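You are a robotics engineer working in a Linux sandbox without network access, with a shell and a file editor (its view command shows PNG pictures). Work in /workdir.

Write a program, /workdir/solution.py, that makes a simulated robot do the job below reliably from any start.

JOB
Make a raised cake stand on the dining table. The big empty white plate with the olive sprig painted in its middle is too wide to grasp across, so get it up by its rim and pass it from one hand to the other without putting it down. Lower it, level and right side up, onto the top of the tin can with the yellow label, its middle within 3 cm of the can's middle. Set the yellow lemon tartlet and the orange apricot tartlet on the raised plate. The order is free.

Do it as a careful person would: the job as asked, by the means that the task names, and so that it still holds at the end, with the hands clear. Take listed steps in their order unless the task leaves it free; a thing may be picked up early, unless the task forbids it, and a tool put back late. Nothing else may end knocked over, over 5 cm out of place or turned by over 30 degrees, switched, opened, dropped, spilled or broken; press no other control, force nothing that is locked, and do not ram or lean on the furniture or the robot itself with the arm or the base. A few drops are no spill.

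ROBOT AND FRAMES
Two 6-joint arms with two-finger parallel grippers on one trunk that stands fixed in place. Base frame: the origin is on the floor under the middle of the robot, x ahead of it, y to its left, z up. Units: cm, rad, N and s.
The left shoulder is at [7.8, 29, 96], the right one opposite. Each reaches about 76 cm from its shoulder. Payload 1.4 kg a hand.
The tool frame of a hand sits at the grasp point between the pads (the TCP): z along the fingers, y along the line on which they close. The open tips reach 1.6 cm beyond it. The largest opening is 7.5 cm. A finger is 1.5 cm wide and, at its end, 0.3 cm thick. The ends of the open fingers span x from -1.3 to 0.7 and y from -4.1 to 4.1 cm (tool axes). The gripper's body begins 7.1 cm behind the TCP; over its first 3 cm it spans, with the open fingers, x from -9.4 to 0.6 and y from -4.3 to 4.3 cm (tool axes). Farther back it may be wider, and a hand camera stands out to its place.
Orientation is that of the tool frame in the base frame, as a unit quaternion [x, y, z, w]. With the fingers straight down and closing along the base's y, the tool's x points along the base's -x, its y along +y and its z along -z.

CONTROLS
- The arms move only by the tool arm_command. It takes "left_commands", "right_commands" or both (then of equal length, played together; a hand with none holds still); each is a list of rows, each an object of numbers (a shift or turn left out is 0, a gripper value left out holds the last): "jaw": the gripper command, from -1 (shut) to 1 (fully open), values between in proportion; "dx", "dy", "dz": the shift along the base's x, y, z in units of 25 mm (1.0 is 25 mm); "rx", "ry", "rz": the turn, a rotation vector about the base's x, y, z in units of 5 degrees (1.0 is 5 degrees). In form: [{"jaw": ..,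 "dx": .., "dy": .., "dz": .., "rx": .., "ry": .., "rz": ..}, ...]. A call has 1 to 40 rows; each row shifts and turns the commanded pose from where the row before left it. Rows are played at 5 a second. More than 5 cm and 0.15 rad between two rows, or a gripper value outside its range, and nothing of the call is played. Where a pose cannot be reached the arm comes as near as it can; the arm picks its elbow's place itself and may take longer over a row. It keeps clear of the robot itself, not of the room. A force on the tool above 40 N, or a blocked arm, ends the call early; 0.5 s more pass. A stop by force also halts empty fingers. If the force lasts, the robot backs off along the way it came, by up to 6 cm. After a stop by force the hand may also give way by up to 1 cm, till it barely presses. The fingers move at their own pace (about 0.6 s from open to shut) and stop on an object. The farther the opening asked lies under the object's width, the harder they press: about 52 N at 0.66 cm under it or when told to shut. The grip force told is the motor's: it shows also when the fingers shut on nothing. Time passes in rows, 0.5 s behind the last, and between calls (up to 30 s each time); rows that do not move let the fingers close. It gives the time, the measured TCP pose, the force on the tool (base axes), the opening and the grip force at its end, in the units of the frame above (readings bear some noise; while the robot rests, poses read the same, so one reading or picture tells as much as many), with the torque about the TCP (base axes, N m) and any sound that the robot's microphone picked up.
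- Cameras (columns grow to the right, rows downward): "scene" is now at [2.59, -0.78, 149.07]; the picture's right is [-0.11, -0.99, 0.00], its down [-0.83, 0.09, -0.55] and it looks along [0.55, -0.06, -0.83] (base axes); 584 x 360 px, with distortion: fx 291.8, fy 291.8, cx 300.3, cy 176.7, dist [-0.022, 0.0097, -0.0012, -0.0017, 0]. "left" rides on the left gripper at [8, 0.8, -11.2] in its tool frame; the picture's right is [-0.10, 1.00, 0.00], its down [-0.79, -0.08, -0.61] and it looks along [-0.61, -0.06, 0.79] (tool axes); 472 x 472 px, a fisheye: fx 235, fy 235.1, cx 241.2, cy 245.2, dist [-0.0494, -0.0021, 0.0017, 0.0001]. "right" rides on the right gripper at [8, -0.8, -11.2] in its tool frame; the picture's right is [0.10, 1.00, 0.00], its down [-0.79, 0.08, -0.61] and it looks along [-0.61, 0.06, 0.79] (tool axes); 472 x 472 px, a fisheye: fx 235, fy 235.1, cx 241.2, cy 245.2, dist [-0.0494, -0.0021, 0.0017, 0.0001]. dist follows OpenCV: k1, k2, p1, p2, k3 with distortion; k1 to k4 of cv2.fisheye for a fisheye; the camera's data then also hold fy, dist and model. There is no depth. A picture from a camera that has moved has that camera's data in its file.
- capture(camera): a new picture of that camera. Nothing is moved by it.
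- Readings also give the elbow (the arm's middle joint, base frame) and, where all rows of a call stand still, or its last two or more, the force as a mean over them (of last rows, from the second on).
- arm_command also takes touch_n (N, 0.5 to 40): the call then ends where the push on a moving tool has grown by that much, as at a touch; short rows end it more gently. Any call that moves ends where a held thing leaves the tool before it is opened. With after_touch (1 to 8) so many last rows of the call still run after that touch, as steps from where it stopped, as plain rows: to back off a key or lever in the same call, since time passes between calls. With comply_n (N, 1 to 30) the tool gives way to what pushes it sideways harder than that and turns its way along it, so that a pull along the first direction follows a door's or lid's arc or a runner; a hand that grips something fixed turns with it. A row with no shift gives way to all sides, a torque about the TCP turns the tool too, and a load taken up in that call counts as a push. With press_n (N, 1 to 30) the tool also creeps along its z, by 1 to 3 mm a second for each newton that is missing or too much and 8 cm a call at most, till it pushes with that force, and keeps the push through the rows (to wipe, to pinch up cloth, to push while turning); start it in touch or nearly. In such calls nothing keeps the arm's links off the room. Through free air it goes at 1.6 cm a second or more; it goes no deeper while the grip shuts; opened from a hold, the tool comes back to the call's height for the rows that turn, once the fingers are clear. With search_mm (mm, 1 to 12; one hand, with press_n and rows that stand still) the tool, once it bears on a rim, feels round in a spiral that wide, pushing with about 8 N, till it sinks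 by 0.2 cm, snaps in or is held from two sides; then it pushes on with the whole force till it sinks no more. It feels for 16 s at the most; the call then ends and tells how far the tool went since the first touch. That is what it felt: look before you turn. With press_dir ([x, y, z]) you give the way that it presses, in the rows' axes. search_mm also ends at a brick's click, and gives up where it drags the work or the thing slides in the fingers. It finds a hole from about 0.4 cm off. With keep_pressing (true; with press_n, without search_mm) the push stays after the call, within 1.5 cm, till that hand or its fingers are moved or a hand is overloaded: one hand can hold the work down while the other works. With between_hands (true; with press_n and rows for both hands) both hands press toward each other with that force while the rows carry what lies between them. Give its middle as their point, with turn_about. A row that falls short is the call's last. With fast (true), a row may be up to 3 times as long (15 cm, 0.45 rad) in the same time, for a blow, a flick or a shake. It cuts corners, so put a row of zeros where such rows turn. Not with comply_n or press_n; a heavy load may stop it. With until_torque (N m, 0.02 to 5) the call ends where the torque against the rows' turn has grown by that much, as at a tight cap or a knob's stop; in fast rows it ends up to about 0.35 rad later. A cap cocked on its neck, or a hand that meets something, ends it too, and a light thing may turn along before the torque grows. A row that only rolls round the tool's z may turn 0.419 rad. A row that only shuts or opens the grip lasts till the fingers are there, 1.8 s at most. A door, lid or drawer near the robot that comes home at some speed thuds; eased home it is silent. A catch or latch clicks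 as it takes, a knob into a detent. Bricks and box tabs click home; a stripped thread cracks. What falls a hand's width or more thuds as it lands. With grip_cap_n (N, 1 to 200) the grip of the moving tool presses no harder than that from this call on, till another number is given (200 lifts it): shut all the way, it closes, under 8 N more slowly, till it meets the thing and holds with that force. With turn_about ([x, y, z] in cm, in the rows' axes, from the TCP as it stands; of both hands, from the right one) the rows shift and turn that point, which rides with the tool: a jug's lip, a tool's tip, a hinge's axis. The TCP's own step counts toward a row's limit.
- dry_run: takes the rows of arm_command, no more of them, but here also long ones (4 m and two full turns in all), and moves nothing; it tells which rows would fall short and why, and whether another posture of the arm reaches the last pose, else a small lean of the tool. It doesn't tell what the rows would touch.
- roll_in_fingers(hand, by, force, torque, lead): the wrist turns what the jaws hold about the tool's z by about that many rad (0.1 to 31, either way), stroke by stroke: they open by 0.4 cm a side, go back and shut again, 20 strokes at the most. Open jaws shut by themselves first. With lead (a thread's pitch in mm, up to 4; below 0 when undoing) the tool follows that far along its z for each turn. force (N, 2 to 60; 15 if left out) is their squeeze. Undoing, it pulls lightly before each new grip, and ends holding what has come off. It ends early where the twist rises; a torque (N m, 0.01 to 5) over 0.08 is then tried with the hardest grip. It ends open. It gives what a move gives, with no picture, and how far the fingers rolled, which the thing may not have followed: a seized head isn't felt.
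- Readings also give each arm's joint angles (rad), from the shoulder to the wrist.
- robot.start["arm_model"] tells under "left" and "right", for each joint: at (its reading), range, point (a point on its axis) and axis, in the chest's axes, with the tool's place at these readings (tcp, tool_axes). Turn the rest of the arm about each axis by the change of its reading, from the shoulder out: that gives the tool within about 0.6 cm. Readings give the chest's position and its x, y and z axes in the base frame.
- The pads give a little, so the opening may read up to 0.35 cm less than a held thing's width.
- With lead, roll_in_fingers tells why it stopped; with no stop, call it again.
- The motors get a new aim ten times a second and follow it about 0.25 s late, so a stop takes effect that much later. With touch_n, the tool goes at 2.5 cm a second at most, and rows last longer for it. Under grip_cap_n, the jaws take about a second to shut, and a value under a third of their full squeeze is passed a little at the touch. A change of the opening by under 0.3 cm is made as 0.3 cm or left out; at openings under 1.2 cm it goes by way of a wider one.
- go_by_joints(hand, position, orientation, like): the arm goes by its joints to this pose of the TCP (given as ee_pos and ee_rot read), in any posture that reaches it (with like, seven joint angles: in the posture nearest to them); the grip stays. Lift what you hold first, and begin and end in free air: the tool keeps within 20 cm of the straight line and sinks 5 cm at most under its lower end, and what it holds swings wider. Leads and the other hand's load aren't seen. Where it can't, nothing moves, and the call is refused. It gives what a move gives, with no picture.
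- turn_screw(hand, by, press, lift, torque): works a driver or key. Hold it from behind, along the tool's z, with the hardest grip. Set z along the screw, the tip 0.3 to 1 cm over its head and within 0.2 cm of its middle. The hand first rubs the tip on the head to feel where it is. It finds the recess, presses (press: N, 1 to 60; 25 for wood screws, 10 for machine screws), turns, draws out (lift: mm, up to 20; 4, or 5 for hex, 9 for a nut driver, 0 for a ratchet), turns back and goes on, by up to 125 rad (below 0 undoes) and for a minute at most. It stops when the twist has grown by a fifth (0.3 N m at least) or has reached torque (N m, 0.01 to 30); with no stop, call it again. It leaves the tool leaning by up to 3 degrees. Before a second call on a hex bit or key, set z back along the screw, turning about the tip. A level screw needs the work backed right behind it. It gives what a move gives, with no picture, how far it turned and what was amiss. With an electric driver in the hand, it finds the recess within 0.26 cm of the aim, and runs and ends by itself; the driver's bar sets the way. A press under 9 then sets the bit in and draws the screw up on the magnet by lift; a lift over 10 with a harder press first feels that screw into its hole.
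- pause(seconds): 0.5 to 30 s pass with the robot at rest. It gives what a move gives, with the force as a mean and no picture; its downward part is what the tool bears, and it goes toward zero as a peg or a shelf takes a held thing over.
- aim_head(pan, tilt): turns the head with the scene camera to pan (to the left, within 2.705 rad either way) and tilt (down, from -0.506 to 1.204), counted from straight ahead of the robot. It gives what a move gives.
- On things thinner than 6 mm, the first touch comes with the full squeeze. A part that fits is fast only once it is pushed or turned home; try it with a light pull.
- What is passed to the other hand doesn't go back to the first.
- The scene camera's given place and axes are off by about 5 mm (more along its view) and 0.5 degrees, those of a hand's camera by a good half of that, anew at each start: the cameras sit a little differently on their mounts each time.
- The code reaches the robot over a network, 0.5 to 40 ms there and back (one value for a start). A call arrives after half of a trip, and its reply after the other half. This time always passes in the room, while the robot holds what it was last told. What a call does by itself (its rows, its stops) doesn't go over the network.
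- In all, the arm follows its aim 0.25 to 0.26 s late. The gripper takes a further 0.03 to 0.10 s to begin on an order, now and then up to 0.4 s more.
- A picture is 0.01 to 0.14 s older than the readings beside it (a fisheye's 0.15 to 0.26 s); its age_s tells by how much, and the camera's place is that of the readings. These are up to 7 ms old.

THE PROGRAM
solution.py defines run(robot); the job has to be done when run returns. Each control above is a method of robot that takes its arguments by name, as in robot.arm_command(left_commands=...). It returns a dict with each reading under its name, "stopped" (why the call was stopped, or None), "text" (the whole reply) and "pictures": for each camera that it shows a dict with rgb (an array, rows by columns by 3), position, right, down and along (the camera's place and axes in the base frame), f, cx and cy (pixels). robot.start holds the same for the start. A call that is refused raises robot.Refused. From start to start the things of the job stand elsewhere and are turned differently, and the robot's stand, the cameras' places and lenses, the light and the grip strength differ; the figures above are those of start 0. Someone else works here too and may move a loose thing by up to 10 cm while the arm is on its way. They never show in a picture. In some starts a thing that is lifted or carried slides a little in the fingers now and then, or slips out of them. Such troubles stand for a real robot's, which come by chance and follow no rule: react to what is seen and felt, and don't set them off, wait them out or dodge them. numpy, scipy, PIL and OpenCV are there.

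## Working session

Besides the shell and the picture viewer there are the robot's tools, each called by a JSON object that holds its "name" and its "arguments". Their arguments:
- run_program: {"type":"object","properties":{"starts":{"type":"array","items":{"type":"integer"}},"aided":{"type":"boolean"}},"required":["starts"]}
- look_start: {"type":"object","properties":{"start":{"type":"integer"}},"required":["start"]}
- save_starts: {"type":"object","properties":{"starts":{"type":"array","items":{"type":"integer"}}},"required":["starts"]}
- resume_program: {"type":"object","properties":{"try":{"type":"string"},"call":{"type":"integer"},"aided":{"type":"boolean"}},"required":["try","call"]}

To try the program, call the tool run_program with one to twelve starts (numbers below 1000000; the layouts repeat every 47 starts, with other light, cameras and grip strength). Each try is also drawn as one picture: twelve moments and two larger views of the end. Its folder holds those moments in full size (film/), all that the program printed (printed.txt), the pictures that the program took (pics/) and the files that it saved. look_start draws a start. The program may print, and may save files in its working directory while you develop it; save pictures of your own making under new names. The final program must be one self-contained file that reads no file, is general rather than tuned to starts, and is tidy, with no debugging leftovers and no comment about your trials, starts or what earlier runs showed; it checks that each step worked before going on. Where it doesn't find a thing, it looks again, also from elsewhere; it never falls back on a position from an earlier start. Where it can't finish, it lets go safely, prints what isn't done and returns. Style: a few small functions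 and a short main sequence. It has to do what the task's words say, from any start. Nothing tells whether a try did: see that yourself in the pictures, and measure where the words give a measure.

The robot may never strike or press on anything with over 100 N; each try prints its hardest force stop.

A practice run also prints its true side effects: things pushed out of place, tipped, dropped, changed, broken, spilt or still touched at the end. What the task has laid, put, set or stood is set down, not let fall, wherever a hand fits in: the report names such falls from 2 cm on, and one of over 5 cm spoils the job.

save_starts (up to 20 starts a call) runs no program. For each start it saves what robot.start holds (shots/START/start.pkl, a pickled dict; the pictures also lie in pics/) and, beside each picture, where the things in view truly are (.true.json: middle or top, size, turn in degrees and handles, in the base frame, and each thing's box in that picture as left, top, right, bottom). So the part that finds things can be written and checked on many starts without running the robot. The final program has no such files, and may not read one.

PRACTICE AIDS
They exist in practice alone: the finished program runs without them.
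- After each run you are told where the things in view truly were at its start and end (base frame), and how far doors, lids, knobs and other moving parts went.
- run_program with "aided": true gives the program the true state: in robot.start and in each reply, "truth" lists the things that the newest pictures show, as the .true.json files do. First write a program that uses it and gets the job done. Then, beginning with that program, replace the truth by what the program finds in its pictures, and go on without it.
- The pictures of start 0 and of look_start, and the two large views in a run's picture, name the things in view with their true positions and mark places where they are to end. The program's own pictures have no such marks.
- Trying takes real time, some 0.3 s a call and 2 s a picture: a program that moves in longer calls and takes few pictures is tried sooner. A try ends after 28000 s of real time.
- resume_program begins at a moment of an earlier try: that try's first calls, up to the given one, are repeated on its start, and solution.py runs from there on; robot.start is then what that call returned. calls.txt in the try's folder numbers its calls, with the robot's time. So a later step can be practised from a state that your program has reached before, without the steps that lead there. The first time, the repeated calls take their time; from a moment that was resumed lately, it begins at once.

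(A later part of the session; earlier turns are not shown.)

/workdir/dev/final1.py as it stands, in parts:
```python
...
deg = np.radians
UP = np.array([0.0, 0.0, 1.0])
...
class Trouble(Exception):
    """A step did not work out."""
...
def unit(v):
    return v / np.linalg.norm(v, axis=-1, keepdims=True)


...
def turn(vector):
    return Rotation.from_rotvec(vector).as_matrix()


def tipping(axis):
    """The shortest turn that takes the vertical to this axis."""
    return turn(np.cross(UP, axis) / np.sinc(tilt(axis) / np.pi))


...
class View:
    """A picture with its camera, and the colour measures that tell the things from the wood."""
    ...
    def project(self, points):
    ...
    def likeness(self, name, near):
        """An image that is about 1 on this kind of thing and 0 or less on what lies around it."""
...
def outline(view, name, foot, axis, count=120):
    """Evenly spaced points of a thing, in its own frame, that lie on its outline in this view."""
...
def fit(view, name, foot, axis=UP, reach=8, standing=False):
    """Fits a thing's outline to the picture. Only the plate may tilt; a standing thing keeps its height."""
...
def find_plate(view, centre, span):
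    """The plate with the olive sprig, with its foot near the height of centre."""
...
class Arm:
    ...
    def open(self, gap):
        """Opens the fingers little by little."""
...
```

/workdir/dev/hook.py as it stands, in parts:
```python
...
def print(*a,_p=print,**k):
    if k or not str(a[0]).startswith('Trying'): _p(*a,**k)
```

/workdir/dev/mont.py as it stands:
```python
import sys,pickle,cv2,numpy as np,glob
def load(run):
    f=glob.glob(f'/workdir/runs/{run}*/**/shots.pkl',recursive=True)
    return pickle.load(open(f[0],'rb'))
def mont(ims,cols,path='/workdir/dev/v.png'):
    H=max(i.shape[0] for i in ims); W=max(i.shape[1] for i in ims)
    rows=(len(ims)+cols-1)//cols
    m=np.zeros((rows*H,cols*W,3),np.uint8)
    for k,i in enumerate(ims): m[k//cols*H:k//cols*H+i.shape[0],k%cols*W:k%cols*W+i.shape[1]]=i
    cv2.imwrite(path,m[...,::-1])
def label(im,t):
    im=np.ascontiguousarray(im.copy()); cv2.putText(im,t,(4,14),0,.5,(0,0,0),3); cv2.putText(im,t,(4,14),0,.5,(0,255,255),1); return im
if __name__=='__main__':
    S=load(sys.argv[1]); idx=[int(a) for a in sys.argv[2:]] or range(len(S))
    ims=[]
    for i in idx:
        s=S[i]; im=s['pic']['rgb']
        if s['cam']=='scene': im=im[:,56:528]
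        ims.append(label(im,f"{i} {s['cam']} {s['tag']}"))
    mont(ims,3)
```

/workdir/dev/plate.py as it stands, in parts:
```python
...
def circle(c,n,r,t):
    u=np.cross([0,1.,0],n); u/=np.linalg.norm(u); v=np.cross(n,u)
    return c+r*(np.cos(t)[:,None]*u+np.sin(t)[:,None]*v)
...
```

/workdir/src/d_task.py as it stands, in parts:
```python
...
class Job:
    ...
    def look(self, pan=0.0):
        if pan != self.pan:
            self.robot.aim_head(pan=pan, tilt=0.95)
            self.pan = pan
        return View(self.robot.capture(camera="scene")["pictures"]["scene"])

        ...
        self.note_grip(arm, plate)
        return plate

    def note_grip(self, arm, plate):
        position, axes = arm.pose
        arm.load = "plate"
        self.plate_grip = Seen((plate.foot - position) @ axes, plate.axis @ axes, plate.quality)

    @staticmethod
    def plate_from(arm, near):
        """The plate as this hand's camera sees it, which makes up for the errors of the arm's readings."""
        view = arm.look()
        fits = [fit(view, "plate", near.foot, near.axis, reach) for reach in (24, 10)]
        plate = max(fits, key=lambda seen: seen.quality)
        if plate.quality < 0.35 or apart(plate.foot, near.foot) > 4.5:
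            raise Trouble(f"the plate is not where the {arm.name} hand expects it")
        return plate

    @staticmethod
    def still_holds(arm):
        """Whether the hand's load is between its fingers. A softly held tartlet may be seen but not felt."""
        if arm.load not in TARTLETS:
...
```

```bash
cd /workdir && cat dev/x6.py; cat dev/x.sh; cat dev/hook.py; cat runs/052*/printed.txt | head -60
```

```text
import time
def pixgap(rgb):
    L=rgb[288:300].astype(float).max(2).mean(0); th=(np.percentile(L[150:330],5)+L[235:250].mean())/2
    l=r=242
    while L[l]>th and l>100: l-=1
    while L[r]>th and r<400: r+=1
    return (r-(th-L[r])/(L[r-1]-L[r]))-(l+(th-L[l])/(L[l+1]-L[l]))
PLAN=[(4.97,4.17,2)]*4+[(4.97,4.17,3)]*3
def run(robot):
    job=Job(robot); arm=job.left; home=job.right.pose; R=robot._r
    px=lambda: pixgap(R.capture(camera='left')['pictures']['left']['rgb'])
    def go(aim,row={},tail=[{}],**k):
        r=R.arm_command(left_commands=[{"jaw": aim/3.75-1,**row}]+tail,**k); job.readings.update(r)
        s=f"{r['left_finger_gap']}/{r['left_grip_force']}"+('S' if r['stopped'] else '')
        if r['stopped']: job.right.settle(*home)
        return s
    cal=[]
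    for g in (6.5,4.8): go(g,grip_cap_n=200); cal.append((px(),arm.gap))
    k=np.polyfit(*np.array(cal).T,1)
    for n,(pre,aim,cap) in enumerate(PLAN):
        go(7.5,{'dz':-0.12},grip_cap_n=200); b=go(pre); a=go(aim,{'dz':0.12},[],grip_cap_n=cap); t=job.readings['clock']; S=[]
        for i in range(24):
            S.append(np.polyval(k,px())); time.sleep(0.03)
        r=R.pause(seconds=0.5)
        print(b,cap,a,' '.join(f'{s:.2f}' for s in S),f"dt{(r['clock']-t-0.5)/32:.3f}",r['left_finger_gap'],r['left_grip_force'])
#!/bin/sh
# experiment: src code + given run()
cd /workdir; cat src/a_base.py src/b_vision.py src/c_arm.py src/d_task.py "$1" dev/hook.py > solution.py


# ======== dev hook
import sys as _sys, pickle as _pickle, traceback as _tb
np.set_printoptions(precision=1, suppress=True, linewidth=200)
_LOG=open('log.txt','w'); _SHOTS=[]; _T={}
def _log(*a): print(*a,file=_LOG,flush=True)
def _who():
    f=_sys._getframe(2); out=[]
    while f:
        if type(f.f_locals.get('self')).__name__=='Job' and f.f_code.co_name not in('look','<lambda>','held_plate'): out.append(f'{f.f_code.co_name}:{f.f_lineno}')
        f=f.f_back
    return '<'.join(out[:2])
def _hpr(R):
    z=R[:,2]; h=np.arctan2(z[1],z[0]); p=-np.arcsin(z[2]); F=grip_frame(h,p)
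    return np.degrees([h,p,np.arctan2(R[:,0]@F[:,1],R[:,0]@F[:,0])]).round().astype(int)
class _Spy:
    def __init__(s,r): s._r=r; s.start=r.start; s.Refused=r.Refused; s.n=0; s.last=r.start
    def __getattr__(s,name):
        def f(**k):
            r=getattr(s._r,name)(**k); s.n+=1
            tr=''
            for t in r.get('truth') or []:
                if 'centre' in t and t['name'][:3] in('din','lem','apr','can'):
                    new=(tuple(t['centre']),t.get('tilt')); key=t['name'][:3]
                    if _T.get(key)!=new and name=='capture': tr+=f" [{key} {np.array(t['centre'])-[0,0,dict(din=.9,lem=1.6,apr=2.3,can=5.75)[key]]} {t.get('tilt')}]"; _T[key]=new
            if name=='capture':
                _SHOTS.append(dict(tag=f'#{s.n} '+_who(),cam=k['camera'],pic=r['pictures'][k['camera']],truth=r.get('truth'),state={a:b for a,b in s.last.items() if a not in('pictures','text','truth')}))
                _log(f"#{s.n} {_who()} PIC{len(_SHOTS)-1} {k['camera']}{tr}")
            elif name=='arm_command':
                s.last=r; h='left' if 'left_commands' in k else 'right'
                _log(f"#{s.n} {_who()} t{r['clock']:.0f} {h[0]} {np.array(r[h+'_ee_pos'])} {_hpr(Rotation.from_quat(r[h+'_ee_rot']).as_matrix())} F{np.array(r[h+'_wrist_force']).round().astype(int)} g{r[h+'_finger_gap']} {r[h+'_grip_force']:.0f}N {r['stopped'] or ''}" +''.join(' NOTE '+l[:260] for l in r['text'].split('\n') if l.strip() and not l.startswith(('clock','left_','right_','chest','head pan','stopped in')) and 'joints allow' not in l))
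            return r
        return f
_fit=fit
def fit(view,name,*a,**k):
    s=_fit(view,name,*a,**k); _log(f'      fit {name} {s.foot} ax{np.degrees(s.axis[:2])} q{s.quality:.2f}')
    if _SHOTS: _SHOTS[-1].setdefault('fits',[]).append((name,tuple(s),a,k))
    return s
_ton=tartlets_on
def tartlets_on(view,plate):
    r=_ton(view,plate); _log('      on plate',list(r),[round(float(x[1]),2) for x in spots_like(view,"apricot",view.yellow,plate.foot+PLATE_FLOOR*UP,10,count=3)]); return r
_Trouble=Trouble.__init__
def _ti(s,*a): _log('!!!! TROUBLE',*a); Exception.__init__(s,*a)
Trouble.__init__=_ti
_run=run
def run(robot):
    try: _run(_Spy(robot))
    except Trouble as e: print('uncaught',e)
    finally: _pickle.dump(_SHOTS,open('shots.pkl','wb'))

def print(*a,_p=print,**k):
    if k or not str(a[0]).startswith('Trying'): _p(*a,**k)
4.99/0.0 2 4.15/0.1S 4.16 4.16 4.16 4.16 4.16 4.16 4.16 4.16 4.17 4.17 4.16 4.16 4.16 4.16 4.16 4.17 4.16 4.16 4.16 4.17 4.17 4.16 4.16 4.16 dt0.066 4.18 0.3
4.97/0.0 2 4.08/0.5 4.09 4.07 4.07 4.07 4.07 4.07 4.07 4.07 4.07 4.07 4.07 4.07 4.07 4.07 4.07 4.07 4.08 4.07 4.07 4.07 4.07 4.07 4.07 4.07 dt0.066 4.08 0.3
4.99/0.0 2 4.1/1.5 4.10 4.10 4.10 4.10 4.10 4.09 4.10 4.10 4.10 4.10 4.10 4.09 4.09 4.10 4.10 4.10 4.10 4.10 4.10 4.09 4.10 4.09 4.09 4.09 dt0.066 4.1 0.6
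4.99/0.1 2 4.1/0.9S 4.09 4.09 4.10 4.10 4.10 4.09 4.10 4.09 4.09 4.09 4.10 4.09 4.10 4.09 4.10 4.09 4.09 4.09 4.09 4.10 4.09 4.09 4.09 4.10 dt0.066 4.1 0.5
4.99/0.0 3 4.1/0.4S 4.10 4.09 4.10 4.10 4.09 4.09 4.09 4.10 4.09 4.10 4.10 4.10 4.10 4.10 4.10 4.09 4.10 4.10 4.10 4.10 4.10 4.10 4.10 4.10 dt0.066 4.1 0.7
4.99/0.0 3 4.13/0.7S 4.15 4.15 4.15 4.15 4.15 4.15 4.15 4.15 4.15 4.15 4.15 4.15 4.15 4.15 4.16 4.15 4.15 4.15 4.15 4.15 4.15 4.15 4.15 4.15 dt0.062 4.13 0.7
4.99/0.1 3 4.1/0.8S 4.10 4.10 4.10 4.11 4.11 4.11 4.11 4.11 4.10 4.10 4.11 4.11 4.10 4.10 4.10 4.10 4.10 4.11 4.10 4.10 4.09 4.10 4.10 4.10 dt0.066 4.1 0.8
```

```bash
cd /workdir && cat dev/off.py; cat dev/calls.py; cat dev/pics.py; ls runs | tail -40; ls runs/048_start1021 runs/048_start1021/pics | head -30
```

```text
import sys; sys.path.insert(0,'/workdir/dev')
from mont import *
exec(''.join(open(f'/workdir/src/{n}.py').read() for n in ('a_base','b_vision','c_arm','d_task')))
np.set_printoptions(precision=1, suppress=True, linewidth=200)
_r={'chest position':[0,0,96]}
Lf,Rt=Arm(None,'left',_r),Arm(None,'right',_r)
import sys,glob
d=glob.glob(f'/workdir/runs/{sys.argv[1]}')[0]
L=[l.split() for l in open(d+'/calls.txt')]
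P=[p.split('/')[-1][:-4] for p in sorted(glob.glob(d+'/pics/*.png'))][3:]
t=0;o=[];k=0
for l in L:
    if l[3]=='capture': o.append((P[k][:3]+P[k][4].upper()) if k<len(P) else 'c'); k+=1
    else: o.append(f"#{l[0]}{l[3][0] if l[3]!='arm_command' else ':'}{float(l[1])-t:.1f}")
    t=float(l[1])
print(' '.join(o[int(sys.argv[2]):int(sys.argv[3])]))
import sys,glob,cv2,numpy as np
ims=[]
for a in sys.argv[1:]:
    run,idx=a.split(':')
    for i in idx.split(','):
        f=glob.glob(f'/workdir/runs/{run}/pics/{int(i):03d}_*.png')[0]; im=cv2.imread(f)
        if 'scene' in f: im=np.pad(im[:,56:528],((56,56),(0,0),(0,0)))
        cv2.putText(im,f'{run} {i}',(5,18),0,0.55,(255,255,0),1); ims.append(cv2.resize(im,(400,400),interpolation=cv2.INTER_AREA))
n=min(4,len(ims)); ims+=[0*ims[0]]*(-len(ims)%n)
cv2.imwrite('/workdir/dev/v.png',np.vstack([np.hstack(ims[i:i+n]) for i in range(0,len(ims),n)]))
036_start56
037_start60
038_start60
039_start60
040_start60
041_start60
042_start60
043_start60
044_start103
044_start108
044_start110
044_start115
044_start56
044_start60
044_start96
044_start99
045_start60
046_start110
046_start111
046_start119
046_start60
047_start110
047_start111
047_start119
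048_start1001
048_start1005
048_start1007
048_start1009
048_start1010
048_start1013
048_start1017
048_start1019
048_start1021
048_start1023
048_start1024
048_start1025
049_start1007
050_start1007
051_start1007
052_start1007
runs/048_start1021:
calls.txt
film
film.png
pics
printed.txt
solution.py

runs/048_start1021/pics:
000_left.json
000_left.png
000_right.json
000_right.png
000_scene.json
000_scene.png
007_scene.json
007_scene.png
009_right.json
009_right.png
013_right.json
013_right.png
016_right.json
016_right.png
020_right.json
020_right.png
022_right.json
022_right.png
026_scene.json
026_scene.png
028_scene.json
```

```bash
cd /workdir && cat runs/048_start1021/printed.txt; cat runs/048_start1021/pics/144_left.json; python3 dev/calls.py 048_start1021 0 400; ls runs/048_start1021/pics | tr '\n' ' ' | sed 's/[0-9]*_[a-z]*.json//g'
```

```text
Trying again: the left arm stopped in row 4 (left hand): the held thing left the tool; the commanded pose is now the measured one
Trying again: the lemon tartlet is not in the hand
Trying again: the plate is not where the left hand expects it
Trying again: the plate is not where the left hand expects it
Trying again: the plate is not where the left hand expects it
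Trying again: the left arm stopped in row 7 (left hand): the held thing left the tool; the commanded pose is now the measured one
Trying again: the apricot tartlet is not to be seen
Trying again: the apricot tartlet is not to be seen
Trying again: the apricot tartlet is not to be seen
Trying again: the apricot tartlet is not to be seen
Not done: the apricot tartlet is not on the raised plate
{"position": [35.16, 4.34, 106.4], "right": [0.6735, 0.7362, 0.0665], "down": [0.0392, -0.1254, 0.9913], "along": [0.7382, -0.6651, -0.1134], "f": 235.0, "cx": 241.2, "cy": 245.2, "fy": 235.1, "dist": [-0.0494, -0.0021, 0.0017, 0.0001], "model": "fisheye", "age_s": 0.211}#1p1.5 #2:1.4 #3:6.3 #4:2.5 #5a1.1 007S #7:4.7 009R #9:1.7 #10:1.1 013R #12:1.5 #13:1.2 016R #15:2.9 #16:1.3 020R #18:1.9 022R #20:1.9 #21:3.3 026S #23:3.5 028S #25:1.4 030S 031S 032S 033S 034S #31:1.6 036S #33:1.4 038S #35:6.0 #36:1.7 #37:1.2 043L #39:1.4 #40:1.2 047L #42:2.3 #43:3.9 #44:1.7 052S #46:1.8 #47p1.5 055L #49:2.9 058L #51p1.5 060L #53:1.9 #54:1.8 #55:5.1 066S 067S 068S 069S #60:1.8 071S #62:1.4 073S #64:6.0 #65:1.7 #66:1.2 078L #68:1.4 #69:1.2 082L #71:2.3 #72:1.1 #73:3.7 #74:1.8 088S #76:3.4 090L #78:2.5 093S #80:3.0 095S #82:3.0 097S #84:1.2 099S 100S #87:2.8 102L #89:1.8 #90:1.1 #91:1.9 #92:1.3 #93:2.5 #94:1.7 #95:6.9 112S 113S 114S 115S 116S #101:1.8 118S #103:1.2 120S #105:5.6 #106:2.0 124L #108:1.6 #109:1.2 127L #111:2.2 #112:3.7 #113:1.8 132S #115:3.4 134L #117:2.7 136S #119:1.6 138S #121:1.2 140S 141S #124:2.9 #125:1.2 144L #127p1.8 146L 147L #130:2.4 149S 150S #133:2.9 #134:1.2 153L #136p1.8 155L 156L #139:2.3 158S 159S #142:3.0 #143:1.1 162L #145p1.8 164L 165L #148:2.4 167S 168S #151:2.9 #152:1.2 171L #154:3.4 #155p1.5 174L #157:1.9 #158:1.5 #159:7.2 179S 180S 181S 182S #164:3.0 184S #166:2.8 186S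 187S #169:5.0 189L #171:6.4 191L #173:3.8 194L #175p1.6 #176:1.5 #177:4.7 198S 199S 200S 201S 202S #183:4.8 204L #185:6.4 206L #187:3.8 209L #189p1.6 #190:1.5 #191:4.9 213S 214S 215S 216S 217S #197:4.6 219L #199:6.5 221L #201:3.8 224L #203p1.5 #204:1.6 #205:4.9 228S 229S 230S 231S 232S #211:4.8 234L #213:6.4 236L #215:3.8 238L #217p1.6 #218:1.5 #219:4.9 243S 244S 245S #223:2.8 247S #225:2.8 249S #227:1.2 251S #229:7.2 253L #231:1.9 255L #233:1.5 257L #235:2.1 #236:2.5 #237:1.3 #238:2.0 263S #240:2.6 265S #242:2.2 #243:2.5 #244:1.8 #245:5.9 270S #247:2.6 272S #249:2.6 274S #251:1.2 276S #253:1.4 278S 279S #256:1.4 281S #258:1.4 283S 284L #261:2.4 286L #263:3.0 #264:3.1 #265:2.7 #266:2.6 #267:6.5 293S 294S
 000_left.png  000_right.png  000_scene.png  007_scene.png  009_right.png  013_right.png  016_right.png  020_right.png  022_right.png  026_scene.png  028_scene.png  030_scene.png  031_scene.png  032_scene.png  033_scene.png  034_scene.png  036_scene.png  038_scene.png  043_left.png  047_left.png  052_scene.png  055_left.png  058_left.png  060_left.png  066_scene.png  067_scene.png  068_scene.png  069_scene.png  071_scene.png  073_scene.png  078_left.png  082_left.png  088_scene.png  090_left.png  093_scene.png  095_scene.png  097_scene.png  099_scene.png  100_scene.png  102_left.png  112_scene.png  113_scene.png  114_scene.png  115_scene.png  116_scene.png  118_scene.png  120_scene.png  124_left.png  127_left.png  132_scene.png  134_left.png  136_scene.png  138_scene.png  140_scene.png  141_scene.png  144_left.png  146_left.png  147_left.png  149_scene.png  150_scene.png  153_left.png  155_left.png  156_left.png  158_scene.png  159_scene.png  162_left.png  164_left.png  165_left.png  167_scene.png  168_scene.png  171_left.png  174_left.png  179_scene.png  180_scene.png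  181_scene.png  182_scene.png  184_scene.png  186_scene.png  187_scene.png  189_left.png  191_left.png  194_left.png  198_scene.png  199_scene.png  200_scene.png  201_scene.png  202_scene.png  204_left.png  206_left.png  209_left.png  213_scene.png  214_scene.png  215_scene.png  216_scene.png  217_scene.png  219_left.png  221_left.png  224_left.png  228_scene.png  229_scene.png  230_scene.png  231_scene.png  232_scene.png  234_left.png  236_left.png  238_left.png  243_scene.png  244_scene.png  245_scene.png  247_scene.png  249_scene.png  251_scene.png  253_left.png  255_left.png  257_left.png  263_scene.png  265_scene.png  270_scene.png  272_scene.png  274_scene.png  276_scene.png  278_scene.png  279_scene.png  281_scene.png  283_scene.png  284_left.png  286_left.png  293_scene.png  294_scene.png 
```

```bash
cd /workdir && cat > dev/ld.py <<'E'
import json,glob
from off import *
def load(run,n):
    f=glob.glob(f'/workdir/runs/{run}/pics/{n:03d}_*.png')[0]
    p=json.load(open(f[:-3]+'json')); p['rgb']=cv2.imread(f)[:,:,::-1].copy(); return View(p)
def draw(view,items,im=None):
    im=np.ascontiguousarray(view.rgb[:,:,::-1].astype(np.uint8)) if im is None else im
    for (name,s),c in zip(items,[(0,0,255),(0,255,0),(255,0,0),(0,255,255),(255,0,255)]*3):
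        for p in view.project(outline(view,name,s.foot,s.axis)@tipping(s.axis).T+s.foot): cv2.circle(im,tuple(int(round(x)) for x in p),1,c,-1)
    return im
E
cat > dev/t40.py <<'E'
from ld import *
R='048_start1021'; ims=[]
for s,l in ((100,102),(141,144),(150,153),(159,162),(168,171)):
    v=load(R,s); p=find_plate(v,np.array([52,-6,93.5]),8); h=load(R,l)
    F=[fit(h,'plate',p.foot,p.axis,r) for r in (40,24,10)]
    print(s,p.foot,np.degrees(p.axis[:2]),[(f.foot-p.foot,np.degrees(f.axis[:2]),round(f.quality,2)) for f in F])
    ims.append(draw(h,[('plate',p)]+[('plate',f) for f in F[:2]]))
L=np.clip(h.likeness('plate',p.foot),0,1)*255
ims.append(np.dstack([L]*3).astype(np.uint8))
cv2.imwrite('dev/v.png',np.vstack([np.hstack(ims[:3]),np.hstack(ims[3:])]))
E
python3 dev/t40.py
```

```text
100 [52.  -5.6 92. ] [ 0.9 -0. ] [(array([ 0.9, -1.9,  2.5]), array([-4.3,  0.7]), np.float64(0.82)), (array([ 0.9, -1.9,  2.5]), array([-4.3,  0.8]), np.float64(0.82)), (array([ 0.4, -0.6,  0.1]), array([-2.7, -3.3]), np.float64(0.17))]
141 [51.8 -5.8 92.6] [-0.1 -0.2] [(array([ 0.8, -2.2,  3. ]), array([-4.4,  1.2]), np.float64(0.84)), (array([ 0.3, -3.3, -1.1]), array([14.7, -2.1]), np.float64(0.3)), (array([ 1. , -3.7, -1.4]), array([ 9.4, -1.7]), np.float64(0.49))]
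150 [51.7 -5.8 92.6] [-0.1 -0.2] [(array([ 0.9, -2.3,  3. ]), array([-4.4,  1.3]), np.float64(0.84)), (array([ 0. , -2.2,  0.1]), array([17.6, -4. ]), np.float64(0.24)), (array([3.9, 6.4, 7.4]), array([-17.9, -46.3]), np.float64(0.06))]
159 [51.8 -5.8 92.6] [-0.2 -0.2] [(array([ 0.8, -2.2,  3.1]), array([-4.5,  1.2]), np.float64(0.83)), (array([ 0.8, -4.3, -1.9]), array([12.1, -0.3]), np.float64(0.47)), (array([-0.2, -0.4,  8.3]), array([-14. , -16.7]), np.float64(0.08))]
168 [51.7 -5.8 92.6] [-0.1 -0.2] [(array([ 0.9, -2.2,  3. ]), array([-4.4,  1.3]), np.float64(0.82)), (array([ 0.6, -4.1, -1.7]), array([13.2, -0.2]), np.float64(0.4)), (array([ 15.9, -20.6,  -5.5]), array([ 28.7, -24.4]), np.float64(0.32))]
```

View /workdir/dev/v.png

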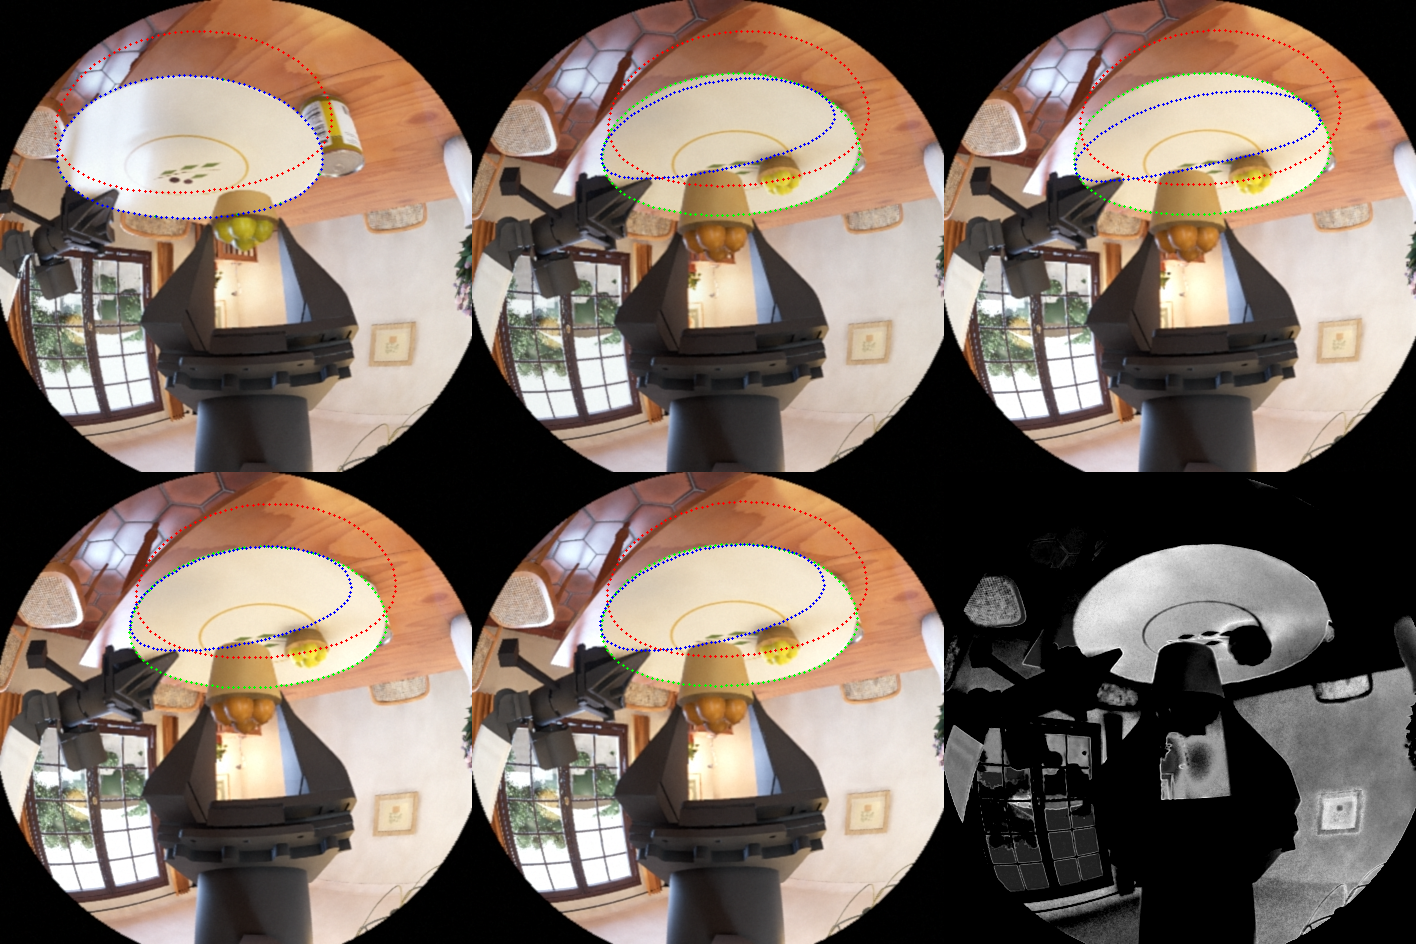

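```bash
cd /workdir && cat dev/pset.py dev/t31.py; ls -la dev/*.pkl runs/04[4-7]*/shots.pkl 2>/dev/null | head -30
```

```text
from off import *
out=[]
for d in sorted(glob.glob('/workdir/runs/023_*')+glob.glob('/workdir/runs/024_*')+glob.glob('/workdir/runs/030_*')+glob.glob('/workdir/runs/04[4-9]_*')+glob.glob('/workdir/runs/05*')):
    try: S=pickle.load(open(d+'/shots.pkl','rb'))
    except Exception: continue
    for i,s in enumerate(S):
        f=[f for f in s.get('fits',[]) if f[0]=='plate']
        if s['cam']!='scene' and f:
            best=max(f,key=lambda x:x[1][2]); t=[t for t in s['truth'] or [] if t['name'].startswith('din')]
            out.append(dict(run=d.split('/')[-1],i=i,tag=s['tag'],pic=s['pic'],near=f[0][2][:2],old=best[1],truth=t[0] if t else None))
pickle.dump(out,open('/tmp/pset.pkl','wb')); print(len(out)); print(out[0]['truth'])
from collections import Counter
print(Counter((o['tag'].split()+[''])[1].split(':')[0] for o in out))
from off import *
from multiprocessing import Pool
cv2.setNumThreads(1)
D=pickle.load(open('/tmp/pset.pkl','rb'))
_old=View.likeness
OUT=[(8,0.7),(9.5,1.0),(11,1.4)]
def mk(rings,sl,sy,sr):
    def f(s,name,near):
        r,g,b=np.moveaxis(s.rgb,2,0)
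        F=np.dstack([(r+g+b)/3/sl,(2*g-r-b)/sy,(r-g)/sr])
        return 1-np.linalg.norm(F-np.median(s.at(F,ring_points(rings)+near),axis=0),axis=2)
    return f
def rgbout(s,name,near):
    return 1-np.linalg.norm(s.rgb-np.median(s.at(s.rgb,ring_points(OUT)+near),axis=0),axis=2)/70
VAR={'old':_old,'rgbout':rgbout,'80/40/40':mk(OUT,80,40,40),'120/40/40':mk(OUT,120,40,40),'120/30/50':mk(OUT,120,30,50),'100/60/40':mk(OUT,100,60,40)}
def one(k):
    o=D[k]; v=View(o['pic']); res={}
    for n,f in VAR.items():
        View.likeness=f
        res[n]=tuple(max((fit(v,'plate',*o['near'],reach) for reach in (24,10)),key=lambda s:s.quality))
    return res
if __name__=='__main__':
    R=Pool(2).map(one,range(len(D))); pickle.dump(R,open('/tmp/pres.pkl','wb'))
    kinds=np.array([(o['tag'].split()+['take_rim'])[1].split(':')[0] for o in D])
    ref=np.array([np.median([r[n][0] for n in VAR],axis=0) for r in R])
    for n in VAR:
        q=np.array([r[n][2] for r in R]); e=np.linalg.norm(np.array([r[n][0] for r in R])-ref,axis=1)
        print(f'{n:10}',*[f"| {k[:5]} q {np.percentile(q[kinds==k],[0,10,50]).round(2).tolist()} e {np.percentile(e[kinds==k],[50,95,100]).round(2).tolist()}" for k in ('scoop','take_rim','place_tartlet')])
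-rw-r--r-- 1 agent agent    26024 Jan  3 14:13 dev/hue.pkl
-rw-r--r-- 1 agent agent 37396082 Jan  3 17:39 runs/044_start103/shots.pkl
-rw-r--r-- 1 agent agent 38735737 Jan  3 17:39 runs/044_start108/shots.pkl
-rw-r--r-- 1 agent agent 40714638 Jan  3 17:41 runs/044_start110/shots.pkl
-rw-r--r-- 1 agent agent 37397092 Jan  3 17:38 runs/044_start115/shots.pkl
-rw-r--r-- 1 agent agent 37396082 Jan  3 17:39 runs/044_start56/shots.pkl
-rw-r--r-- 1 agent agent 39368779 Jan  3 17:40 runs/044_start96/shots.pkl
-rw-r--r-- 1 agent agent 34860819 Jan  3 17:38 runs/044_start99/shots.pkl
-rw-r--r-- 1 agent agent  2014397 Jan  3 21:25 runs/045_start60/shots.pkl
-rw-r--r-- 1 agent agent 40646294 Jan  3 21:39 runs/046_start110/shots.pkl
-rw-r--r-- 1 agent agent 45110868 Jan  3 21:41 runs/046_start111/shots.pkl
-rw-r--r-- 1 agent agent 41938988 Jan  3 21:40 runs/046_start119/shots.pkl
-rw-r--r-- 1 agent agent 60332327 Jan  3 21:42 runs/046_start60/shots.pkl
-rw-r--r-- 1 agent agent 40989378 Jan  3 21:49 runs/047_start110/shots.pkl
-rw-r--r-- 1 agent agent 32260247 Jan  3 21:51 runs/047_start111/shots.pkl
-rw-r--r-- 1 agent agent 50658371 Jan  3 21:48 runs/047_start119/shots.pkl
```

```bash
cd /workdir && python3 dev/pset.py && cat > dev/t41.py <<'E'
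from off import *
import time
from multiprocessing import Pool
cv2.setNumThreads(1)
D=pickle.load(open('/tmp/pset.pkl','rb'))
ST=[(dz,r) for dz in (0,2.5,-2.5) for r in (56,40,24,10)]
def one(k):
    o=D[k%len(D)]; v=View(o['pic']); rng=np.random.default_rng(k)
    ref=max((fit(v,'plate',*o['old'][:2],r) for r in (24,10)),key=lambda s:s.quality)
    R=turn(unit(rng.normal(size=3))*deg(rng.uniform(4,8))); sh=unit(rng.normal(size=3))*rng.uniform(1,2.5)
    foot=v.place+R@(ref.foot-v.place)+sh; ax=R@ref.axis
    return tuple(ref),(foot,ax),[tuple(fit(v,'plate',foot+dz*UP,ax,r)) for dz,r in ST]
if __name__=='__main__':
    t=time.time(); R=Pool(2).map(one,range(2*len(D))); pickle.dump(R,open('/tmp/pres.pkl','wb')); print((time.time()-t)/len(D)/len(ST))
E
timeout 550 python3 dev/t41.py; cat > dev/t42.py <<'E'
from t41 import *
R=pickle.load(open('/tmp/pres.pkl','rb'))
kinds=np.array([(o['tag'].split()+['take_rim'])[1].split(':')[0] for o in D]*2)
for k in set(kinds):
    print(k,'ref q',np.percentile([r[0][2] for r,c in zip(R,kinds) if c==k],[0,5,10,50]).round(2).tolist(),'real off',np.percentile([np.linalg.norm(o['near'][0]-r[0][0]) for o,r,c in zip(D,R,kinds) if c==k],[50,90,100]),np.percentile([np.degrees(np.arccos(o['near'][1]@r[0][1])) for o,r,c in zip(D,R,kinds) if c==k],[50,90,100]))
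for name,sel in dict(old=[(0,24),(0,10)],b=[(0,40),(0,24),(0,10)],c=[(0,56),(0,40),(0,24),(0,10)],d=[(z,r) for z in (0,2.5,-2.5) for r in (40,24)],e=[(z,r) for z in (0,2.5,-2.5) for r in (40,10)],f=[(z,r) for z in (0,2.5,-2.5) for r in (56,24)],g=[(z,r) for z in (0,2.5,-2.5) for r in (40,24,10)],all=ST).items():
    bad=[]
    for (ref,near,F),k in zip(R,kinds):
        b=max((F[ST.index(s)] for s in sel),key=lambda f:f[2])
        if np.linalg.norm(b[0]-ref[0])>0.6: bad.append((k[:2],round(float(b[2]),2),round(float(np.linalg.norm(b[0]-ref[0])),1)))
    print(name,len(bad),'of',len(R),sorted(bad,key=lambda b:-b[1])[:8])
E
python3 dev/t42.py
```

```text
370
{'name': 'dinner plate', 'centre': [52.2, -34.7, 77.4], 'size': [25.0, 23.8, 1.8], 'yaw': -82.0, 'tilt': 0, 'foot_top_z': [76.5, 78.3]}
Counter({'scoop': 182, 'take_rim': 114, 'place_tartlet': 71, '': 3})
0.12324855542397713
scoop ref q [0.73, 0.78, 0.81, 0.9] real off [0.4 2.  3.1] [0.3 2.5 6.4]
take_rim ref q [0.57, 0.61, 0.63, 0.74] real off [0.4 2.  3.6] [0.4 4.  7.2]
place_tartlet ref q [0.4, 0.6, 0.7, 0.86] real off [1.7 2.6 3.1] [3.1 4.6 5.5]
old 189 of 740 [('sc', 0.72, 1.8), ('ta', 0.7, 0.9), ('ta', 0.66, 9.1), ('ta', 0.65, 7.5), ('ta', 0.63, 9.3), ('ta', 0.62, 1.4), ('sc', 0.61, 4.1), ('ta', 0.61, 5.0)]
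b 137 of 740 [('sc', 0.74, 0.7), ('ta', 0.7, 0.9), ('ta', 0.68, 9.1), ('ta', 0.66, 9.1), ('ta', 0.65, 7.5), ('ta', 0.63, 9.3), ('ta', 0.62, 1.4), ('ta', 0.61, 5.0)]
c 120 of 740 [('ta', 0.7, 0.9), ('ta', 0.68, 9.1), ('ta', 0.68, 10.8), ('ta', 0.65, 7.5), ('ta', 0.63, 9.3), ('ta', 0.62, 1.4), ('ta', 0.62, 8.2), ('sc', 0.61, 23.0)]
d 17 of 740 [('sc', 0.78, 0.6), ('sc', 0.73, 0.7), ('ta', 0.69, 10.2), ('ta', 0.69, 0.7), ('ta', 0.68, 8.0), ('ta', 0.65, 7.4), ('ta', 0.65, 7.5), ('ta', 0.62, 8.2)]
e 20 of 740 [('sc', 0.78, 0.6), ('ta', 0.72, 92.9), ('ta', 0.7, 0.9), ('ta', 0.69, 10.2), ('ta', 0.68, 8.0), ('sc', 0.66, 1.9), ('ta', 0.65, 7.4), ('ta', 0.62, 8.2)]
f 15 of 740 [('sc', 0.78, 0.6), ('ta', 0.68, 0.7), ('ta', 0.68, 10.8), ('ta', 0.67, 7.0), ('ta', 0.65, 158.8), ('ta', 0.64, 7.5), ('ta', 0.62, 8.2), ('ta', 0.6, 2.4)]
g 14 of 740 [('sc', 0.78, 0.6), ('ta', 0.72, 92.9), ('ta', 0.7, 0.9), ('ta', 0.69, 10.2), ('ta', 0.68, 8.0), ('ta', 0.65, 7.4), ('ta', 0.65, 7.5), ('ta', 0.62, 8.2)]
all 14 of 740 [('sc', 0.78, 0.6), ('ta', 0.72, 92.9), ('ta', 0.7, 0.9), ('ta', 0.69, 10.2), ('ta', 0.68, 8.0), ('ta', 0.68, 10.8), ('ta', 0.67, 7.0), ('ta', 0.65, 7.4)]
```

```bash
cd /workdir && cat > dev/t42.py <<'E'
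from t41 import *
R=pickle.load(open('/tmp/pres.pkl','rb'))
kinds=np.array([(o['tag'].split()+['take_rim'])[1].split(':')[0] for o in D]*2)
print([(o['run'],o['i'],round(float(r[0][2]),2)) for o,r in zip(D,R) if r[0][2]<0.6])
for name,sel in dict(old=[(0,24),(0,10)],d=[(z,r) for z in (0,2.5,-2.5) for r in (40,24)],e=[(z,r) for z in (0,2.5,-2.5) for r in (40,10)],f=[(z,r) for z in (0,2.5,-2.5) for r in (56,24)],g=[(z,r) for z in (0,2.5,-2.5) for r in (40,24,10)],all=ST).items():
    bad=[];none=0
    for n,((ref,near,F),k) in enumerate(zip(R,kinds)):
        C=[F[ST.index(s)] for s in sel]; C=[f for f in C if f[2]>0.35 and np.linalg.norm(f[0]-near[0])<6.5 and f[1]@near[1]>np.cos(deg(10))]
        if not C: none+=1; continue
        b=max(C,key=lambda f:f[2])
        if np.linalg.norm(b[0]-ref[0])>0.6: bad.append((n%len(D),str(k[:2]),round(float(b[2]),2),round(float(np.linalg.norm(b[0]-ref[0])),1)))
    print(name,none,len(bad),'of',len(R),sorted(bad,key=lambda b:-b[2])[:12])
E
python3 dev/t42.py
```

```text
[('023_start19', 31, 0.4), ('023_start6', 31, 0.57), ('024_start24', 27, 0.54), ('024_start45', 28, 0.57), ('030_start56', 39, 0.59), ('030_start78', 39, 0.57), ('044_start103', 45, 0.59)]
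old 136 53 of 740 [(100, 'ta', 0.7, 0.9), (8, 'ta', 0.62, 1.4), (15, 'sc', 0.61, 4.1), (364, 'ta', 0.61, 5.0), (181, 'ta', 0.58, 1.4), (126, 'sc', 0.57, 3.9), (321, 'ta', 0.56, 5.0), (90, 'sc', 0.55, 2.4), (130, 'ta', 0.54, 2.7), (340, 'pl', 0.54, 2.4), (196, 'sc', 0.54, 1.9), (97, 'pl', 0.53, 6.0)]
d 4 11 of 740 [(175, 'sc', 0.78, 0.6), (339, 'sc', 0.73, 0.7), (100, 'ta', 0.69, 0.7), (181, 'ta', 0.6, 1.5), (321, 'ta', 0.57, 5.0), (321, 'ta', 0.55, 5.0), (334, 'ta', 0.52, 4.2), (19, 'ta', 0.47, 5.0), (49, 'ta', 0.44, 4.3), (48, 'ta', 0.42, 5.5), (331, 'ta', 0.37, 4.3)]
e 8 10 of 740 [(175, 'sc', 0.78, 0.6), (100, 'ta', 0.7, 0.9), (14, 'sc', 0.66, 1.9), (181, 'ta', 0.58, 1.4), (321, 'ta', 0.57, 5.0), (334, 'ta', 0.52, 4.2), (29, 'ta', 0.52, 1.9), (48, 'ta', 0.42, 5.5), (364, 'ta', 0.42, 5.0), (331, 'ta', 0.38, 4.2)]
f 3 9 of 740 [(175, 'sc', 0.78, 0.6), (100, 'ta', 0.68, 0.7), (181, 'ta', 0.6, 1.5), (321, 'ta', 0.56, 5.0), (321, 'ta', 0.54, 5.0), (19, 'ta', 0.47, 5.0), (48, 'ta', 0.41, 5.0), (180, 'ta', 0.41, 1.9), (331, 'ta', 0.37, 4.3)]
g 4 8 of 740 [(175, 'sc', 0.78, 0.6), (100, 'ta', 0.7, 0.9), (181, 'ta', 0.6, 1.5), (321, 'ta', 0.57, 5.0), (334, 'ta', 0.52, 4.2), (19, 'ta', 0.47, 5.0), (48, 'ta', 0.42, 5.5), (331, 'ta', 0.38, 4.2)]
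all 3 7 of 740 [(175, 'sc', 0.78, 0.6), (100, 'ta', 0.7, 0.9), (181, 'ta', 0.6, 1.5), (321, 'ta', 0.57, 5.0), (19, 'ta', 0.47, 5.0), (48, 'ta', 0.42, 5.5), (331, 'ta', 0.38, 4.2)]
```

```bash
cd /workdir && python3 - <<'E'
p='src/d_task.py'; s=open(p).read()
old=s[s.index("        view = arm.look()\n        fits = [fit(view, \"plate\""):s.index("    @staticmethod\n    def still_holds")]
new='''        view = arm.look()
        fits = [fit(view, "plate", near.foot + rise * UP, near.axis, reach)
                for rise, reach in product((0, 2.5, -2.5), (44, 22))]
        likely = [seen for seen in fits if seen.quality > 0.45 and np.linalg.norm(seen.foot - near.foot) < 6
                  and seen.axis @ near.axis > np.cos(deg(10))]
        if not likely:
            raise Trouble(f"the plate is not where the {arm.name} hand expects it")
        return max(likely, key=lambda seen: seen.quality)

'''
open(p,'w').write(s.replace(old,new))
E
cat runs/048_start1019/printed.txt; python3 dev/calls.py 048_start1019 0 140; python3 dev/pics.py 048_start1019:22,26,52,90,96,100,105,107,110,114 2>&1 | tail -1; ls runs/048_start1019/pics | grep png | head -70 | tr '\n' ' '
```

```text
Trying again: the left arm stopped in row 9 (left hand): the held thing left the tool; the commanded pose is now the measured one
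Trying again: the right arm stopped in row 11 (right hand): the held thing left the tool; the commanded pose is now the measured one
Done.
#1p1.5 #2:5.5 #3:1.2 #4:5.9 #5a1.2 008S #7:4.5 010R #9:1.7 #10:1.1 014R #12:1.5 #13:1.1 017R #15:2.7 #16:1.5 021R #18:2.3 023R #20:2.2 #21:3.3 027S #23:3.0 029S #25:1.2 031S 032S 033S 034S 035S #31:1.8 037S #33:5.6 #34:1.7 #35:1.1 042L #37:1.8 #38:1.1 046L #40:2.4 #41:1.1 #42:3.7 #43:1.7 052S #45:2.7 #46p1.5 055L 056L #49:3.1 059S #51:3.0 061S #53:3.4 063S #55:1.4 065S #57:1.3 067S 068S #60:2.8 #61:1.1 071L #63:1.9 #64:1.1 #65:1.9 #66:1.9 #67:2.0 #68:6.9 081S 082S 083S 084S #73:2.8 086S #75:2.8 088S #77:5.8 #78:1.7 #79:1.2 093L #81:1.8 #82:1.1 096L #84:2.3 #85:3.7 #86:1.7 101S #88:3.4 103L #90:2.8 105S #92:3.0 #93p1.4 108L #95:2.3 #96:2.7 #97:1.9 #98:5.1 114S #100:4.7 116R #102:1.6 118R #104:1.5 #105:1.1 122R #107:2.9 #108:1.5 125R #110:2.5 127R #112:2.0 #113:3.1 131S #115:3.0 133S 134L #118:1.2 136S #120:2.8 138S #122:1.4 140S 141S #125:2.7 #126:1.1 144L #128:1.9 #129:1.1 #130:1.9 #131:2.7 #132:2.0 #133:6.9 152S 153S 154S 155S 156S #139:1.6 158S
IndexError: list index out of range
000_left.png 000_right.png 000_scene.png 008_scene.png 010_right.png 014_right.png 017_right.png 021_right.png 023_right.png 027_scene.png 029_scene.png 031_scene.png 032_scene.png 033_scene.png 034_scene.png 035_scene.png 037_scene.png 042_left.png 046_left.png 052_scene.png 055_left.png 056_left.png 059_scene.png 061_scene.png 063_scene.png 065_scene.png 067_scene.png 068_scene.png 071_left.png 081_scene.png 082_scene.png 083_scene.png 084_scene.png 086_scene.png 088_scene.png 093_left.png 096_left.png 101_scene.png 103_left.png 105_scene.png 108_left.png 114_scene.png 116_right.png 118_right.png 122_right.png 125_right.png 127_right.png 131_scene.png 133_scene.png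 134_left.png 136_scene.png 138_scene.png 140_scene.png 141_scene.png 144_left.png 152_scene.png 153_scene.png 154_scene.png 155_scene.png 156_scene.png 158_scene.png 160_scene.png 162_scene.png 165_left.png 168_left.png 173_scene.png 175_left.png 177_scene.png 179_scene.png 181_scene.png 
```

```bash
cd /workdir && python3 dev/pics.py 048_start1019:23,27,52,55,68,71,81,88,93,96,103,105; sed -n 80,100p runs/048_start1019/calls.txt
```

```text
80 115.0 s capture
81 116.8 s arm_command
82 117.9 s arm_command
83 117.9 s capture
84 120.2 s arm_command
85 123.9 s arm_command
86 125.6 s arm_command
87 125.6 s capture
88 129.0 s arm_command
89 129.0 s capture
90 131.8 s arm_command
91 131.8 s capture
92 134.8 s arm_command
93 136.2 s pause
94 136.3 s capture
95 138.6 s arm_command
96 141.3 s arm_command
97 143.2 s arm_command
98 148.3 s arm_command
99 148.3 s capture
100 153.0 s arm_command
```

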